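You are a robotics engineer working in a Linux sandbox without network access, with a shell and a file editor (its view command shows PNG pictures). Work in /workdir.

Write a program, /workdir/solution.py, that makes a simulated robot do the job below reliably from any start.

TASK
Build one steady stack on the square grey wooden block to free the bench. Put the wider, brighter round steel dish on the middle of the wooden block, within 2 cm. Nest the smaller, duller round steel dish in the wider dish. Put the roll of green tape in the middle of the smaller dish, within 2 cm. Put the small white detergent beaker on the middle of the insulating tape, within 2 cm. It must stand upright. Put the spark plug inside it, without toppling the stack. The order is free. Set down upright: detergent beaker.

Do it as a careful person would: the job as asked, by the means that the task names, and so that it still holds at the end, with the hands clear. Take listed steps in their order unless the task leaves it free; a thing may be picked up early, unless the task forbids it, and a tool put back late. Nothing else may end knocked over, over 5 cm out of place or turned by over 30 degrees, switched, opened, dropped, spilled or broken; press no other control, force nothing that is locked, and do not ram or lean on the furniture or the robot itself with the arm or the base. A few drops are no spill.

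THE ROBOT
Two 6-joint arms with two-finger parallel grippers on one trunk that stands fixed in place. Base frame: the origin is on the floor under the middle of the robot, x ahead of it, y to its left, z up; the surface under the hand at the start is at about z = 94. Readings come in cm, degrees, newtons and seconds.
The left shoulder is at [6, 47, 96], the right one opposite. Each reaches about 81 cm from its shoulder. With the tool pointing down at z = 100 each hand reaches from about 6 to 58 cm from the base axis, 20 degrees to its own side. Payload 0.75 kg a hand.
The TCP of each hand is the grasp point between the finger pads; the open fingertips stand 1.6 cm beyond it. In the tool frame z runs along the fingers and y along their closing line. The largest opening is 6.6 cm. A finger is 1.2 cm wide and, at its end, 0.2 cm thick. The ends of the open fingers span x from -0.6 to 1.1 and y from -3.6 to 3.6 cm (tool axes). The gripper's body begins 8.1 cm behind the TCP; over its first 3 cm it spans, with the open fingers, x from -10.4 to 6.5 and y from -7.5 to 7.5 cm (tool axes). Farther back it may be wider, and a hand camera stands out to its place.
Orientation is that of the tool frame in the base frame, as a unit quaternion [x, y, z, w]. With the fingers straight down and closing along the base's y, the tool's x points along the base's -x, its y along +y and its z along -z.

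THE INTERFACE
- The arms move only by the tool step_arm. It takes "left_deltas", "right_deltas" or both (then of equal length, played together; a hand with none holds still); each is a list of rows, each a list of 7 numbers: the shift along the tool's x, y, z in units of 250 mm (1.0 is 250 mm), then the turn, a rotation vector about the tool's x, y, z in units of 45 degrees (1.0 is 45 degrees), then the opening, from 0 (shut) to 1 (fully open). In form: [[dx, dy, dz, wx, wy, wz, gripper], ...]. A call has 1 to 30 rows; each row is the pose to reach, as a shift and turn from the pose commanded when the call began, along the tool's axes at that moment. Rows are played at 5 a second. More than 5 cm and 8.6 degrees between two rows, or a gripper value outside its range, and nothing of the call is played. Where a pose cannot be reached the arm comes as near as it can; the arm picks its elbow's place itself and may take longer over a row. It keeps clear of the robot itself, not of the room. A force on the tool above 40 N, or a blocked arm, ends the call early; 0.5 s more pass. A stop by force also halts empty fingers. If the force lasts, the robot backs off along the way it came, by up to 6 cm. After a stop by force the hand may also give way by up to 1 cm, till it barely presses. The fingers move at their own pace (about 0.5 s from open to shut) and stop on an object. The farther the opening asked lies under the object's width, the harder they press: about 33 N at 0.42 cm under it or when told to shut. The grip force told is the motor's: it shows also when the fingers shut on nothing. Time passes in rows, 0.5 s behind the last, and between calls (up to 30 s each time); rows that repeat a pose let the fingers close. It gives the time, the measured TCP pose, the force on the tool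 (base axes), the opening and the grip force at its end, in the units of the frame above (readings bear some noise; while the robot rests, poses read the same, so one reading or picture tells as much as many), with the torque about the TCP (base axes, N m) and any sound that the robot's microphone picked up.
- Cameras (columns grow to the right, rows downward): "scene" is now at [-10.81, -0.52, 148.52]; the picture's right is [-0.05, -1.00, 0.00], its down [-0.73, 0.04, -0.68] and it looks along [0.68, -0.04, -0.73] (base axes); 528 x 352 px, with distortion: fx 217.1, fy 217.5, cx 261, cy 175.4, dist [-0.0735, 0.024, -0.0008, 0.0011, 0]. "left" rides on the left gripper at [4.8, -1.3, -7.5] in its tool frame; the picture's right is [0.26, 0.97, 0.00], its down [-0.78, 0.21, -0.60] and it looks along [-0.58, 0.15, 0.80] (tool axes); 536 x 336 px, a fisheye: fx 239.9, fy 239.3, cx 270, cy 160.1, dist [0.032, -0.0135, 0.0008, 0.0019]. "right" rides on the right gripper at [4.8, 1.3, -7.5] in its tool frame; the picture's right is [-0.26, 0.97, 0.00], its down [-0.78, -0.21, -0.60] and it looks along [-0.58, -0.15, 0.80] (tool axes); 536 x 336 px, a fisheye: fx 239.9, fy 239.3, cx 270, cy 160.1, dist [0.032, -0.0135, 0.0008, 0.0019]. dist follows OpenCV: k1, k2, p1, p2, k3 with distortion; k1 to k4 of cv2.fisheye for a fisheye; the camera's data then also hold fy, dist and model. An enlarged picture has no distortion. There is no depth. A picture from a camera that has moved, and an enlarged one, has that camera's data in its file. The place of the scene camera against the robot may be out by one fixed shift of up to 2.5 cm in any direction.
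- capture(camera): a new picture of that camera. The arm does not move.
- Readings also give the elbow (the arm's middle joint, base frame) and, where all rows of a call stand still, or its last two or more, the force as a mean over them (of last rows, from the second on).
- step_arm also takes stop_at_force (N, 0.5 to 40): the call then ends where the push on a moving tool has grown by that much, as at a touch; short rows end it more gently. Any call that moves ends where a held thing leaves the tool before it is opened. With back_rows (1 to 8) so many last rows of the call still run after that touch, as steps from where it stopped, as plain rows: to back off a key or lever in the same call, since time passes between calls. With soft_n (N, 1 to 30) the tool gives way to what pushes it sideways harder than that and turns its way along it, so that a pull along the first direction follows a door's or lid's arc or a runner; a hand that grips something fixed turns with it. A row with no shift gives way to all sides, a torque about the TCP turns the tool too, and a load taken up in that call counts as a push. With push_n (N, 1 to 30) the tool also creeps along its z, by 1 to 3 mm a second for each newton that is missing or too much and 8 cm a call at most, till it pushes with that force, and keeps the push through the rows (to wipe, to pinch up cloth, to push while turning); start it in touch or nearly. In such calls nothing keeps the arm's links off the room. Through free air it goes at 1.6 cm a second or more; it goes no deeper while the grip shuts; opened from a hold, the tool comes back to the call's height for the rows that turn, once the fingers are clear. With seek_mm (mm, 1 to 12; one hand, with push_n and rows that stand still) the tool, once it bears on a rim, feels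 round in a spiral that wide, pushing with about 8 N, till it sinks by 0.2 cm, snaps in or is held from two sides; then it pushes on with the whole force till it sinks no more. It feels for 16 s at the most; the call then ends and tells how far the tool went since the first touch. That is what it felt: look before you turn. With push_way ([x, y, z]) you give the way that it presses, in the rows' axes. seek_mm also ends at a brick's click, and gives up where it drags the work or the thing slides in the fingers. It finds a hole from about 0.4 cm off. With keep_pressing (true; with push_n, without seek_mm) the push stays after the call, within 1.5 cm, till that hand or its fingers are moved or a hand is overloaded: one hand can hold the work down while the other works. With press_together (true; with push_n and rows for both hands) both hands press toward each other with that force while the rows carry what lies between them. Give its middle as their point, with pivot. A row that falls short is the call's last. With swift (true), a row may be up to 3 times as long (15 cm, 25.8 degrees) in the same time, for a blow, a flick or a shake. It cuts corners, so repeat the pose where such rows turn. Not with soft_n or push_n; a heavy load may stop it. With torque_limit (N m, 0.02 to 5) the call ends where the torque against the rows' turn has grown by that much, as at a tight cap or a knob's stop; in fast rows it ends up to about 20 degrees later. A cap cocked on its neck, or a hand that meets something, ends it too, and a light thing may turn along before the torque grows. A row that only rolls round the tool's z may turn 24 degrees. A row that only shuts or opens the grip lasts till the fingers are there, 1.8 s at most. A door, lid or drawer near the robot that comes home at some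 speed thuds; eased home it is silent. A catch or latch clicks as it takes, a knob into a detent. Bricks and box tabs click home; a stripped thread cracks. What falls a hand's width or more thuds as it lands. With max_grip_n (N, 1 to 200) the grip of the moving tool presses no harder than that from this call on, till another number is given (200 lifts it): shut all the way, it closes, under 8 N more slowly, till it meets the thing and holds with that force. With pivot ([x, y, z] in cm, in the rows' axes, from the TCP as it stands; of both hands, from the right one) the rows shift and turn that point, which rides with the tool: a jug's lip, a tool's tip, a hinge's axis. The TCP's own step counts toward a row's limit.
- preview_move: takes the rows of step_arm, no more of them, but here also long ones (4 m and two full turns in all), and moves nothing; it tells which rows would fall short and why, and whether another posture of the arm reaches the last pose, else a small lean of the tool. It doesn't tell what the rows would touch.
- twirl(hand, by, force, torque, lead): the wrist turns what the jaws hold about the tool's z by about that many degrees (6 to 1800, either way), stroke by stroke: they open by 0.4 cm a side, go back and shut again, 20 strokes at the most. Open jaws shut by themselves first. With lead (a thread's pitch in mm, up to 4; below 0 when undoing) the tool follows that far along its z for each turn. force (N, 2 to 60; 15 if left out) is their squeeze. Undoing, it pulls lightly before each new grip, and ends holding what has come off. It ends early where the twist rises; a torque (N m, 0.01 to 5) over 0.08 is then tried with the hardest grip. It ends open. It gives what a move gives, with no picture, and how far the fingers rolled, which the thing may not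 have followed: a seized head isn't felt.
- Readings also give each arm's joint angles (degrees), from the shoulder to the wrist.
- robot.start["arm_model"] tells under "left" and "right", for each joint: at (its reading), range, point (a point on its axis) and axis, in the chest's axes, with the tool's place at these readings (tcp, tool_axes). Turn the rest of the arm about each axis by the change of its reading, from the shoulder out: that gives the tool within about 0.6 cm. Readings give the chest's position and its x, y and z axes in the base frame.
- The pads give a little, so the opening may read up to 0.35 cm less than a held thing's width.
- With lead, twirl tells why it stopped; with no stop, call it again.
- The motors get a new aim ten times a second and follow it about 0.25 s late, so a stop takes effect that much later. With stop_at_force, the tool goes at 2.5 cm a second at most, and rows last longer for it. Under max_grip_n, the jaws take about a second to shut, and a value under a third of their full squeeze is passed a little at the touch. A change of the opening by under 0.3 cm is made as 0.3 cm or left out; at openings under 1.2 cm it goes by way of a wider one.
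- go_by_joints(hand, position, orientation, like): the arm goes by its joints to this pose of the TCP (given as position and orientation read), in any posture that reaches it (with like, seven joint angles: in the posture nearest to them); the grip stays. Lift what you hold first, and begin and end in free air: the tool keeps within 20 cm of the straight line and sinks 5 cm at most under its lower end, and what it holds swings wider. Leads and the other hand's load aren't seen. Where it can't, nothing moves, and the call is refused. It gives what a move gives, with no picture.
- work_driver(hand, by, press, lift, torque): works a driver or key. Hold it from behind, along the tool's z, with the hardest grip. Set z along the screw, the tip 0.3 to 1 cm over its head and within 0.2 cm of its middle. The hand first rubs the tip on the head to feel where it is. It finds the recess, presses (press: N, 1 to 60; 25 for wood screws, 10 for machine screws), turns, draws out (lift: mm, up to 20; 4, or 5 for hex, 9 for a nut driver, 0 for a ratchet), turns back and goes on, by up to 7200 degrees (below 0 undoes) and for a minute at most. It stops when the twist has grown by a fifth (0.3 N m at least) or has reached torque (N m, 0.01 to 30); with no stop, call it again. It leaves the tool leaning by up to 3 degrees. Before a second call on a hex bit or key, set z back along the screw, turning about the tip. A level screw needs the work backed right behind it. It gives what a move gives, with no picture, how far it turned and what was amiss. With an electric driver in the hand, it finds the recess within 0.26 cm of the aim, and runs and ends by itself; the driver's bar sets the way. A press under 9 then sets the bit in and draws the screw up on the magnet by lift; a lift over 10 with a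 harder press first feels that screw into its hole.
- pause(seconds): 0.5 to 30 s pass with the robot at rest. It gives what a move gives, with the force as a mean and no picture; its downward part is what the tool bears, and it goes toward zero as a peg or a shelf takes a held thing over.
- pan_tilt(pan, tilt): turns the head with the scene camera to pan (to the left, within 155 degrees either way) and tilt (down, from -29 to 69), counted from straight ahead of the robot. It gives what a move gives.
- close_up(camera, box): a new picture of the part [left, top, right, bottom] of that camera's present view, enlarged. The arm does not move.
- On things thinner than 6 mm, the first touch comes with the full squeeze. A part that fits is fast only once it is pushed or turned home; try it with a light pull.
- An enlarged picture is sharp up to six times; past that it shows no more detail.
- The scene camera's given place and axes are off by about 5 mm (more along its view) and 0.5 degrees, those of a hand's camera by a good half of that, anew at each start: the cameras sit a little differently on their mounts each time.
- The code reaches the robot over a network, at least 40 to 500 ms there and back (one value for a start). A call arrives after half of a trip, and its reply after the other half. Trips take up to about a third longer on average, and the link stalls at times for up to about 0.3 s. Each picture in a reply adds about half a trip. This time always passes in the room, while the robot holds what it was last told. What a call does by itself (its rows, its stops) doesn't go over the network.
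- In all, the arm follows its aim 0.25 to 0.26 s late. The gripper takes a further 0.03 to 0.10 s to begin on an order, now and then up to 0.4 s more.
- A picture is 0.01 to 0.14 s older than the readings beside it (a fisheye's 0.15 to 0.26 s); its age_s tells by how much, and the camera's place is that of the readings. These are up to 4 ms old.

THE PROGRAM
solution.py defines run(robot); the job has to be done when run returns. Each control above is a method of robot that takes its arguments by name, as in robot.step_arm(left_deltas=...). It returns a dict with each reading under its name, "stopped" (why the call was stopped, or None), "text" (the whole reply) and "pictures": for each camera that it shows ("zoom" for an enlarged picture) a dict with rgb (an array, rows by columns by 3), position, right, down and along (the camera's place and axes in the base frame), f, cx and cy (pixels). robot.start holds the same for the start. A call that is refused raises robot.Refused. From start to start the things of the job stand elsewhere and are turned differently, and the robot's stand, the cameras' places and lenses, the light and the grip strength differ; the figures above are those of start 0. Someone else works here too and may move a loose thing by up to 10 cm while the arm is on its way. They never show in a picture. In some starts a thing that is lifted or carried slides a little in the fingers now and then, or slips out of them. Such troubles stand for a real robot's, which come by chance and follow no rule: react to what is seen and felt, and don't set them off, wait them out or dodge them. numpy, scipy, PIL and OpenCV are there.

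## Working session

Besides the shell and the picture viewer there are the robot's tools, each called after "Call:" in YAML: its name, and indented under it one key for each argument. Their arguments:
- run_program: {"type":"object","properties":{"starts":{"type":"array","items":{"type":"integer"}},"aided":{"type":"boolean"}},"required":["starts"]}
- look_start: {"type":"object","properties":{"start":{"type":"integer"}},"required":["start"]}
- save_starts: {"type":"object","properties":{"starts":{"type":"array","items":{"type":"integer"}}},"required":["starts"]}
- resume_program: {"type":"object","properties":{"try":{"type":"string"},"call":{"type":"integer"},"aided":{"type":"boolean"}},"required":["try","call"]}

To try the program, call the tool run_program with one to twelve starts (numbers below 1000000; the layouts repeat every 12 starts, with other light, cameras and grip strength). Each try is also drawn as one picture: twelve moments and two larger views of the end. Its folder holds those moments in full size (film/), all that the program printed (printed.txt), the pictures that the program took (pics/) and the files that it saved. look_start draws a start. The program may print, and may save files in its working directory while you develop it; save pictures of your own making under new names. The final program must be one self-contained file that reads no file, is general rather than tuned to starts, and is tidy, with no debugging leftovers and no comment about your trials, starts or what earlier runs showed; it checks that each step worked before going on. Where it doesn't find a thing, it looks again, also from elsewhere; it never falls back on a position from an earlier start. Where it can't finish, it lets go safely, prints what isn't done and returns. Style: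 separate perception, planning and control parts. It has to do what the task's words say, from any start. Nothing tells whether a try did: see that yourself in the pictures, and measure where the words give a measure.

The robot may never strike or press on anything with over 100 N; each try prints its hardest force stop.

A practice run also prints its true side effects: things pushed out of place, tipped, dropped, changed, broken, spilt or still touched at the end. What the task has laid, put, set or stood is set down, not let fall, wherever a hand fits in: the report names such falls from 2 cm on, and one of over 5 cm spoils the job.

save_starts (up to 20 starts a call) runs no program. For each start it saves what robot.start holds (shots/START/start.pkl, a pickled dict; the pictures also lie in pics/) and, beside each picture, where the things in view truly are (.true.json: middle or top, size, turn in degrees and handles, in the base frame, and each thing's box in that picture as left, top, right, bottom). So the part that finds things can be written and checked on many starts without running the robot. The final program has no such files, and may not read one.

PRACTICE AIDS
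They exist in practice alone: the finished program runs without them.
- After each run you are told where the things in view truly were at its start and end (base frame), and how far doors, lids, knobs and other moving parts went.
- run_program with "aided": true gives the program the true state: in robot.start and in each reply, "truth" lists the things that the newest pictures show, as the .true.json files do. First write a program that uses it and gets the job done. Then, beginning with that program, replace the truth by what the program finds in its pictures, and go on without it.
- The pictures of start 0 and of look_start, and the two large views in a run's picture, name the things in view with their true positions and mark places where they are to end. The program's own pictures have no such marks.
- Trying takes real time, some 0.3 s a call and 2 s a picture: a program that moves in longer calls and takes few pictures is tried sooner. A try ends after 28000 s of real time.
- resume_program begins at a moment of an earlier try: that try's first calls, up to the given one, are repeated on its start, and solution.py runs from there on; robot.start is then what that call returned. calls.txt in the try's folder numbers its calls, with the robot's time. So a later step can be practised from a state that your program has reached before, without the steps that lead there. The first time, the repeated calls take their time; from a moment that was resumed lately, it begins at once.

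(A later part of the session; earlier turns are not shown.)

View /tmp/s.png

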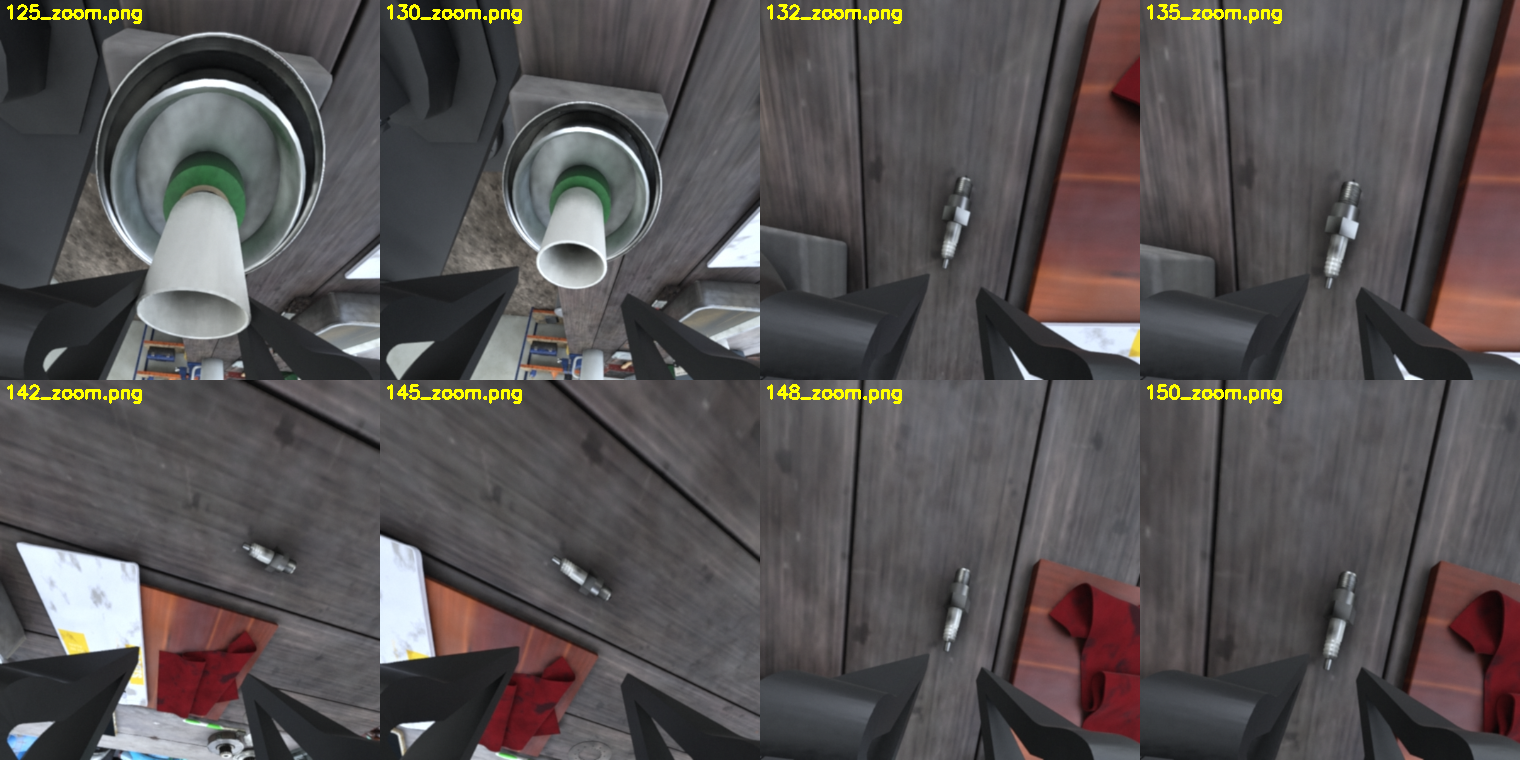

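Call:
run_program:
  starts: [70008,81121,92234,103347,214452,325565,436678,547783,658896,769901,871018,982127]

```text
start 70008: the program ran to its end; ended at 250 s after 134 calls; force stops 0; side effects: none; picture: runs/022_start70008/film.png
truly, at the start (base frame, cm): steel parts dish middle [31.8, -31.6, 96.1], turned -92.0 degrees; wood offcut middle [30.5, -10.7, 96.5], turned -29.0 degrees; oil dish middle [32.4, 22.2, 95.7], turned 130.0 degrees; insulating tape middle [48.5, -2.8, 94.9], turned -160.0 degrees; beaker of detergent middle [46.7, -12.6, 97.8], turned 141.0 degrees; spark plug middle [39.3, 8.2, 95.2], turned 154.0 degrees; oiling brush middle [51.9, -31.5, 94.7], turned 90.0 degrees
truly, at the end (base frame, cm): steel parts dish middle [30.4, -10.6, 101.1], turned 16.0 degrees; wood offcut middle [30.5, -10.7, 96.5], turned -29.0 degrees; oil dish middle [30.4, -10.5, 102.1], turned 12.0 degrees; insulating tape middle [30.4, -10.5, 101.7], turned -157.0 degrees; beaker of detergent middle [30.2, -10.6, 106.5], turned 148.0 degrees; spark plug middle [30.7, -11.3, 106.8], turned -63.0 degrees; oiling brush middle [51.9, -31.5, 94.7], turned 90.0 degrees; empty clutch basket middle [59.0, -51.5, 96.6], turned -90.0 degrees; cork-lined clutch plate middle [58.0, -64.0, 94.2], turned -60.0 degrees; steel wash tray middle [62.5, -30.5, 97.7], turned -90.0 degrees
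The stack is complete.

start 81121: the program ran to its end; ended at 258 s after 122 calls; force stops 0; side effects: none; picture: runs/022_start81121/film.png
truly, at the start (base frame, cm): steel parts dish middle [40.1, -12.3, 96.1], turned -167.0 degrees; wood offcut middle [37.8, 21.5, 96.5], turned -174.0 degrees; oil dish middle [42.6, 38.5, 95.7], turned 113.0 degrees; insulating tape middle [50.1, 17.0, 94.9], turned -9.0 degrees; beaker of detergent middle [47.4, 6.7, 97.8], turned 86.0 degrees; spark plug middle [54.0, 34.2, 95.2], turned -90.0 degrees; plastic water pitcher middle [42.5, -71.5, 103.3], turned 0.0 degrees; cork-lined clutch plate middle [63.0, -39.0, 94.2], turned -60.0 degrees; cork-lined clutch plate middle [64.0, -50.5, 94.2], turned -78.0 degrees; empty clutch basket middle [64.0, -26.5, 96.6], turned -90.0 degrees
truly, at the end (base frame, cm): steel parts dish middle [38.0, 21.5, 101.1], turned -151.0 degrees; wood offcut middle [37.8, 21.5, 96.5], turned -174.0 degrees; oil dish middle [37.9, 21.6, 102.1], turned 78.0 degrees; insulating tape middle [37.9, 21.6, 101.7], turned 10.0 degrees; beaker of detergent middle [37.7, 21.5, 106.5], turned 82.0 degrees; spark plug middle [38.4, 21.7, 106.7], turned -2.0 degrees; plastic water pitcher middle [42.5, -71.5, 103.3], turned 0.0 degrees; cork-lined clutch plate middle [63.0, -39.0, 94.2], turned -60.0 degrees; cork-lined clutch plate middle [64.0, -50.5, 94.2], turned -78.0 degrees; empty clutch basket middle [64.0, -26.5, 96.6], turned -90.0 degrees
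The stack is complete.

start 92234: the program ran to its end; ended at 265 s after 144 calls; force stops 0; side effects: none; picture: runs/022_start92234/film.png
truly, at the start (base frame, cm): steel parts dish middle [35.8, -49.8, 96.1], turned 42.0 degrees; wood offcut middle [31.6, -19.0, 96.5], turned 37.0 degrees; oil dish middle [39.5, 4.2, 95.7], turned 150.0 degrees; insulating tape middle [45.3, -22.5, 94.9], turned 96.0 degrees; beaker of detergent middle [45.9, -30.8, 97.8], turned -94.0 degrees; spark plug middle [46.5, -10.9, 95.2], turned 104.0 degrees; oiling brush middle [51.9, -51.5, 94.7], turned 90.0 degrees
truly, at the end (base frame, cm): steel parts dish middle [31.4, -19.3, 101.1], turned 125.0 degrees; wood offcut middle [31.6, -19.0, 96.5], turned 37.0 degrees; oil dish middle [31.5, -19.3, 102.1], turned 145.0 degrees; insulating tape middle [31.5, -19.2, 101.7], turned 117.0 degrees; beaker of detergent middle [31.5, -19.2, 106.5], turned -67.0 degrees; spark plug middle [32.1, -19.2, 106.7], turned 5.0 degrees; oiling brush middle [51.9, -51.5, 94.7], turned 90.0 degrees; steel wash tray middle [62.5, -50.5, 97.7], turned -90.0 degrees; empty clutch basket middle [59.0, -71.5, 96.6], turned -90.0 degrees
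The stack is complete.

start 103347: the program ran to its end; ended at 239 s after 134 calls; force stops 0; side effects: none; picture: runs/022_start103347/film.png
truly, at the start (base frame, cm): steel parts dish middle [42.9, -12.0, 96.1], turned -17.0 degrees; wood offcut middle [40.3, 12.6, 96.5], turned -10.0 degrees; oil dish middle [48.4, 38.9, 95.7], turned -157.0 degrees; insulating tape middle [54.1, 24.5, 94.9], turned -108.0 degrees; beaker of detergent middle [54.5, 13.7, 97.8], turned 98.0 degrees; spark plug middle [59.0, 34.2, 95.2], turned -90.0 degrees; plastic water pitcher middle [47.5, -71.5, 103.3], turned 0.0 degrees; cork-lined clutch plate middle [68.0, -39.0, 94.2], turned -60.0 degrees; cork-lined clutch plate middle [69.0, -50.5, 94.2], turned -78.0 degrees
truly, at the end (base frame, cm): steel parts dish middle [40.2, 13.0, 101.1], turned 4.0 degrees; wood offcut middle [40.3, 12.6, 96.5], turned -9.0 degrees; oil dish middle [40.0, 12.9, 102.1], turned 177.0 degrees; insulating tape middle [40.0, 12.6, 101.7], turned -123.0 degrees; beaker of detergent middle [40.1, 12.8, 106.5], turned 100.0 degrees; spark plug middle [40.5, 12.9, 106.7], turned -1.0 degrees; plastic water pitcher middle [47.5, -71.5, 103.3], turned 0.0 degrees
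The stack is complete.

start 214452: the program ran to its end; ended at 271 s after 133 calls; force stops 0; side effects: none; picture: runs/022_start214452/film.png
truly, at the start (base frame, cm): steel parts dish middle [31.8, -31.6, 96.1], turned -92.0 degrees; wood offcut middle [30.5, -10.7, 96.5], turned -29.0 degrees; oil dish middle [32.4, 22.2, 95.7], turned 130.0 degrees; insulating tape middle [48.5, -2.8, 94.9], turned -160.0 degrees; beaker of detergent middle [46.7, -12.6, 97.8], turned 141.0 degrees; spark plug middle [39.3, 8.2, 95.2], turned 154.0 degrees; oiling brush middle [51.9, -31.5, 94.7], turned 90.0 degrees; empty clutch basket middle [59.0, -51.5, 96.6], turned -90.0 degrees; cork-lined clutch plate middle [58.0, -64.0, 94.2], turned -60.0 degrees; steel wash tray middle [62.5, -30.5, 97.7], turned -90.0 degrees
truly, at the end (base frame, cm): steel parts dish middle [30.2, -10.4, 101.1], turned 15.0 degrees; wood offcut middle [30.5, -10.7, 96.5], turned -29.0 degrees; oil dish middle [30.2, -10.3, 102.1], turned -29.0 degrees; insulating tape middle [30.2, -10.5, 101.7], turned -163.0 degrees; beaker of detergent middle [30.1, -10.5, 106.5], turned 153.0 degrees; spark plug middle [30.2, -11.1, 106.7], turned -76.0 degrees; oiling brush middle [51.9, -31.5, 94.7], turned 90.0 degrees; empty clutch basket middle [59.0, -51.5, 96.6], turned -90.0 degrees; cork-lined clutch plate middle [58.0, -64.0, 94.2], turned -60.0 degrees; steel wash tray middle [62.5, -30.5, 97.7], turned -90.0 degrees
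The stack is complete.

start 325565: the program ran to its end; ended at 210 s after 129 calls; force stops 0; side effects: none; picture: runs/022_start325565/film.png
truly, at the start (base frame, cm): steel parts dish middle [39.0, -5.9, 96.1], turned 104.0 degrees; wood offcut middle [34.5, 13.3, 96.5], turned -95.0 degrees; oil dish middle [41.5, 33.3, 95.7], turned 106.0 degrees; insulating tape middle [49.6, 19.7, 94.9], turned 26.0 degrees; beaker of detergent middle [51.8, 9.4, 97.8], turned -57.0 degrees; spark plug middle [54.5, 36.7, 95.2], turned 177.0 degrees; plastic water pitcher middle [42.5, -76.5, 103.3], turned 0.0 degrees; cork-lined clutch plate middle [63.0, -44.0, 94.2], turned -60.0 degrees; cork-lined clutch plate middle [64.0, -55.5, 94.2], turned -78.0 degrees; empty clutch basket middle [64.0, -31.5, 96.6], turned -90.0 degrees
truly, at the end (base frame, cm): steel parts dish middle [34.3, 13.5, 101.1], turned 113.0 degrees; wood offcut middle [34.5, 13.3, 96.5], turned -95.0 degrees; oil dish middle [34.3, 13.5, 102.1], turned 75.0 degrees; insulating tape middle [34.3, 13.5, 101.7], turned 9.0 degrees; beaker of detergent middle [34.5, 13.7, 106.5], turned -67.0 degrees; spark plug middle [34.8, 13.9, 106.7], turned 4.0 degrees; plastic water pitcher middle [42.5, -76.5, 103.3], turned 0.0 degrees; cork-lined clutch plate middle [63.0, -44.0, 94.2], turned -60.0 degrees; cork-lined clutch plate middle [64.0, -55.5, 94.2], turned -78.0 degrees; empty clutch basket middle [64.0, -31.5, 96.6], turned -90.0 degrees
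The stack is complete.

start 436678: the program ran to its end; ended at 240 s after 151 calls; force stops 0; side effects: none; picture: runs/022_start436678/film.png
truly, at the start (base frame, cm): steel parts dish middle [43.5, -13.1, 96.1], turned -37.0 degrees; wood offcut middle [35.8, 29.0, 96.5], turned 35.0 degrees; oil dish middle [36.6, 47.7, 95.7], turned 20.0 degrees; insulating tape middle [52.5, 24.5, 94.9], turned -167.0 degrees; beaker of detergent middle [42.3, 3.7, 97.8], turned -140.0 degrees; spark plug middle [54.8, 32.3, 95.2], turned 33.0 degrees; plastic water pitcher middle [42.5, -71.5, 103.3], turned 0.0 degrees; cork-lined clutch plate middle [63.0, -39.0, 94.2], turned -60.0 degrees; cork-lined clutch plate middle [64.0, -50.5, 94.2], turned -78.0 degrees; empty clutch basket middle [64.0, -26.5, 96.6], turned -90.0 degrees
truly, at the end (base frame, cm): steel parts dish middle [35.6, 29.4, 101.1], turned 25.0 degrees; wood offcut middle [35.8, 29.0, 96.5], turned 35.0 degrees; oil dish middle [35.5, 29.6, 102.1], turned -26.0 degrees; insulating tape middle [35.5, 29.4, 101.7], turned 172.0 degrees; beaker of detergent middle [35.4, 29.5, 106.5], turned -139.0 degrees; spark plug middle [35.7, 29.3, 106.6], turned 0.0 degrees; plastic water pitcher middle [42.5, -71.5, 103.3], turned 0.0 degrees; cork-lined clutch plate middle [63.0, -39.0, 94.2], turned -60.0 degrees; cork-lined clutch plate middle [64.0, -50.5, 94.2], turned -78.0 degrees; empty clutch basket middle [64.0, -26.5, 96.6], turned -90.0 degrees
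The stack is complete.

start 547783: the program ran to its end; ended at 293 s after 144 calls; force stops 0; side effects: none; picture: runs/022_start547783/film.png
truly, at the start (base frame, cm): steel parts dish middle [60.8, 39.2, 96.1], turned 129.0 degrees; wood offcut middle [28.3, 56.4, 96.5], turned -50.0 degrees; oil dish middle [16.1, 80.4, 95.7], turned -141.0 degrees; insulating tape middle [41.7, 65.8, 94.9], turned 61.0 degrees; beaker of detergent middle [49.5, 60.8, 97.8], turned -45.0 degrees; spark plug middle [35.0, 74.4, 95.2], turned -54.0 degrees
truly, at the end (base frame, cm): steel parts dish middle [28.4, 56.3, 101.1], turned 105.0 degrees; wood offcut middle [28.3, 56.4, 96.5], turned -50.0 degrees; oil dish middle [28.3, 56.3, 102.1], turned 55.0 degrees; insulating tape middle [28.3, 56.4, 101.7], turned 14.0 degrees; beaker of detergent middle [28.3, 56.4, 106.5], turned -37.0 degrees; spark plug middle [28.1, 57.1, 106.7], turned 86.0 degrees; oiling brush middle [66.0, 49.8, 94.7], turned 135.0 degrees
Looking again: the left arm stopped early: stopped in row 5 (left hand): the held thing left the tool; the commanded pose is now the measured one.
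The stack is complete.

start 658896: the program ran to its end; ended at 296 s after 147 calls; force stops 0; side effects: none; picture: runs/022_start658896/film.png
truly, at the start (base frame, cm): steel parts dish middle [31.8, -31.6, 96.1], turned -92.0 degrees; wood offcut middle [30.5, -10.7, 96.5], turned -29.0 degrees; oil dish middle [32.4, 22.2, 95.7], turned 130.0 degrees; insulating tape middle [48.5, -2.8, 94.9], turned -160.0 degrees; beaker of detergent middle [46.7, -12.6, 97.8], turned 141.0 degrees; spark plug middle [39.3, 8.2, 95.2], turned 154.0 degrees; oiling brush middle [51.9, -31.5, 94.7], turned 90.0 degrees; empty clutch basket middle [59.0, -51.5, 96.6], turned -90.0 degrees; cork-lined clutch plate middle [58.0, -64.0, 94.2], turned -60.0 degrees; steel wash tray middle [62.5, -30.5, 97.7], turned -90.0 degrees
truly, at the end (base frame, cm): steel parts dish middle [30.7, -10.5, 101.1], turned -89.0 degrees; wood offcut middle [30.5, -10.7, 96.5], turned -29.0 degrees; oil dish middle [30.6, -10.6, 102.1], turned -38.0 degrees; insulating tape middle [30.6, -10.6, 101.7], turned -160.0 degrees; beaker of detergent middle [30.4, -10.4, 106.5], turned 178.0 degrees; spark plug middle [30.3, -10.2, 106.7], turned 115.0 degrees; oiling brush middle [51.9, -31.5, 94.7], turned 90.0 degrees; empty clutch basket middle [59.0, -51.5, 96.6], turned -90.0 degrees; cork-lined clutch plate middle [58.0, -64.0, 94.2], turned -60.0 degrees; steel wash tray middle [62.5, -30.5, 97.7], turned -90.0 degrees
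Looking again: the wide dish has moved.
The stack is complete.

start 769901: the program ran to its end; ended at 279 s after 152 calls; force stops 0; side effects: none; picture: runs/022_start769901/film.png
truly, at the start (base frame, cm): steel parts dish middle [39.0, -5.9, 96.1], turned 104.0 degrees; wood offcut middle [34.5, 13.3, 96.5], turned -95.0 degrees; oil dish middle [41.5, 33.3, 95.7], turned 106.0 degrees; insulating tape middle [49.6, 19.7, 94.9], turned 26.0 degrees; beaker of detergent middle [51.8, 9.4, 97.8], turned -57.0 degrees; spark plug middle [54.5, 36.7, 95.2], turned 177.0 degrees; plastic water pitcher middle [42.5, -76.5, 103.3], turned 0.0 degrees; cork-lined clutch plate middle [63.0, -44.0, 94.2], turned -60.0 degrees; cork-lined clutch plate middle [64.0, -55.5, 94.2], turned -78.0 degrees; empty clutch basket middle [64.0, -31.5, 96.6], turned -90.0 degrees
truly, at the end (base frame, cm): steel parts dish middle [34.8, 13.5, 101.1], turned 111.0 degrees; wood offcut middle [34.5, 13.3, 96.5], turned -95.0 degrees; oil dish middle [34.8, 13.5, 102.1], turned -162.0 degrees; insulating tape middle [34.8, 13.6, 101.7], turned 10.0 degrees; beaker of detergent middle [34.8, 13.8, 106.5], turned -61.0 degrees; spark plug middle [35.3, 13.5, 106.7], turned -14.0 degrees; plastic water pitcher middle [42.5, -76.5, 103.3], turned 0.0 degrees; cork-lined clutch plate middle [63.0, -44.0, 94.2], turned -60.0 degrees; cork-lined clutch plate middle [64.0, -55.5, 94.2], turned -78.0 degrees; empty clutch basket middle [64.0, -31.5, 96.6], turned -90.0 degrees
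Looking again: the left arm stopped early: stopped in row 6 (left hand): the held thing left the tool; the commanded pose is now the measured one.
Looking again: the left arm stopped early: stopped in row 5 (left hand): the held thing left the tool; the commanded pose is now the measured one.
The stack is complete.

start 871018: the program ran to its end; ended at 289 s after 157 calls; force stops 0; side effects: none; picture: runs/022_start871018/film.png
truly, at the start (base frame, cm): steel parts dish middle [43.5, -13.1, 96.1], turned -37.0 degrees; wood offcut middle [35.8, 29.0, 96.5], turned 35.0 degrees; oil dish middle [36.6, 47.7, 95.7], turned 20.0 degrees; insulating tape middle [52.5, 24.5, 94.9], turned -167.0 degrees; beaker of detergent middle [42.3, 3.7, 97.8], turned -140.0 degrees; spark plug middle [54.8, 32.3, 95.2], turned 33.0 degrees; plastic water pitcher middle [42.5, -71.5, 103.3], turned 0.0 degrees; cork-lined clutch plate middle [63.0, -39.0, 94.2], turned -60.0 degrees; cork-lined clutch plate middle [64.0, -50.5, 94.2], turned -78.0 degrees; empty clutch basket middle [64.0, -26.5, 96.6], turned -90.0 degrees
truly, at the end (base frame, cm): steel parts dish middle [35.7, 29.3, 101.1], turned 24.0 degrees; wood offcut middle [35.8, 29.0, 96.5], turned 35.0 degrees; oil dish middle [35.7, 29.4, 102.1], turned -23.0 degrees; insulating tape middle [35.6, 29.4, 101.7], turned 172.0 degrees; beaker of detergent middle [35.7, 29.7, 106.5], turned -139.0 degrees; spark plug middle [36.1, 29.9, 106.7], turned 2.0 degrees; plastic water pitcher middle [42.5, -71.5, 103.3], turned 0.0 degrees; cork-lined clutch plate middle [63.0, -39.0, 94.2], turned -60.0 degrees; cork-lined clutch plate middle [64.0, -50.5, 94.2], turned -78.0 degrees
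The stack is complete.

start 982127: the program ran to its end; ended at 222 s after 128 calls; force stops 0; side effects: none; picture: runs/022_start982127/film.png
truly, at the start (base frame, cm): steel parts dish middle [35.5, -1.3, 96.1], turned 95.0 degrees; wood offcut middle [39.3, 19.1, 96.5], turned -174.0 degrees; oil dish middle [45.2, 46.2, 95.7], turned -3.0 degrees; insulating tape middle [52.5, 14.8, 94.9], turned 9.0 degrees; beaker of detergent middle [48.2, 5.6, 97.8], turned 81.0 degrees; spark plug middle [43.5, 34.1, 95.2], turned -177.0 degrees; plastic water pitcher middle [42.5, -71.5, 103.3], turned 0.0 degrees; cork-lined clutch plate middle [63.0, -39.0, 94.2], turned -60.0 degrees; cork-lined clutch plate middle [64.0, -50.5, 94.2], turned -78.0 degrees; empty clutch basket middle [64.0, -26.5, 96.6], turned -90.0 degrees
truly, at the end (base frame, cm): steel parts dish middle [39.3, 19.1, 101.1], turned 104.0 degrees; wood offcut middle [39.3, 19.1, 96.5], turned -175.0 degrees; oil dish middle [39.1, 18.9, 102.1], turned -42.0 degrees; insulating tape middle [39.1, 19.0, 101.7], turned 1.0 degrees; beaker of detergent middle [39.0, 18.9, 106.5], turned 84.0 degrees; spark plug middle [39.4, 19.0, 106.7], turned 5.0 degrees; plastic water pitcher middle [42.5, -71.5, 103.3], turned 0.0 degrees; cork-lined clutch plate middle [63.0, -39.0, 94.2], turned -60.0 degrees; cork-lined clutch plate middle [64.0, -50.5, 94.2], turned -78.0 degrees; empty clutch basket middle [64.0, -26.5, 96.6], turned -90.0 degrees
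The stack is complete.
```

```bash
cd /workdir && cmp solution.py runs/022_start982127/solution.py && cmp solution.py runs/020_start300/solution.py && echo same; grep -nE "open\(|pickle|truth|imwrite|sleep|_log|debug|TODO" solution.py; grep -nE '^\s*#' solution.py | grep -v '====' ; wc -l solution.py; cat runs/02[012]_*/printed.txt | sed -E 's/(left|right) //g; s/in row [0-9]+ //' | sort | uniq -c | cut -c1-130; grep -l "left the tool" runs/02[012]_*/printed.txt | wc -l; grep -l "has moved" runs/02[012]_*/printed.txt | wc -l
```

```text
same
25:# Geometry
115:# Models
278:# How far a pose may be off, as a shift and a turn.
383:    # Cross-sections of a shut finger: z, least and greatest x, inner and outer y.
422:# Perception
967:# Planning
1398:# Control
1429:    # How far a joint rests from its command after it has moved up, and after it has moved down.
1579:# Task
2019 solution.py
     10 Looking again: the arm stopped early: stopped (hand): the held thing the tool; the commanded pose is now the measured one.
      1 Looking again: the fingers did not close on the spark plug.
      1 Looking again: the pose is out of reach.
      3 Looking again: the small dish has moved.
      2 Looking again: the spark plug has moved.
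      1 Looking again: the spark plug is not seen in the hand.
      1 Looking again: the tape has moved.
      4 Looking again: the wide dish has moved.
     36 The stack is complete.
7
9
```

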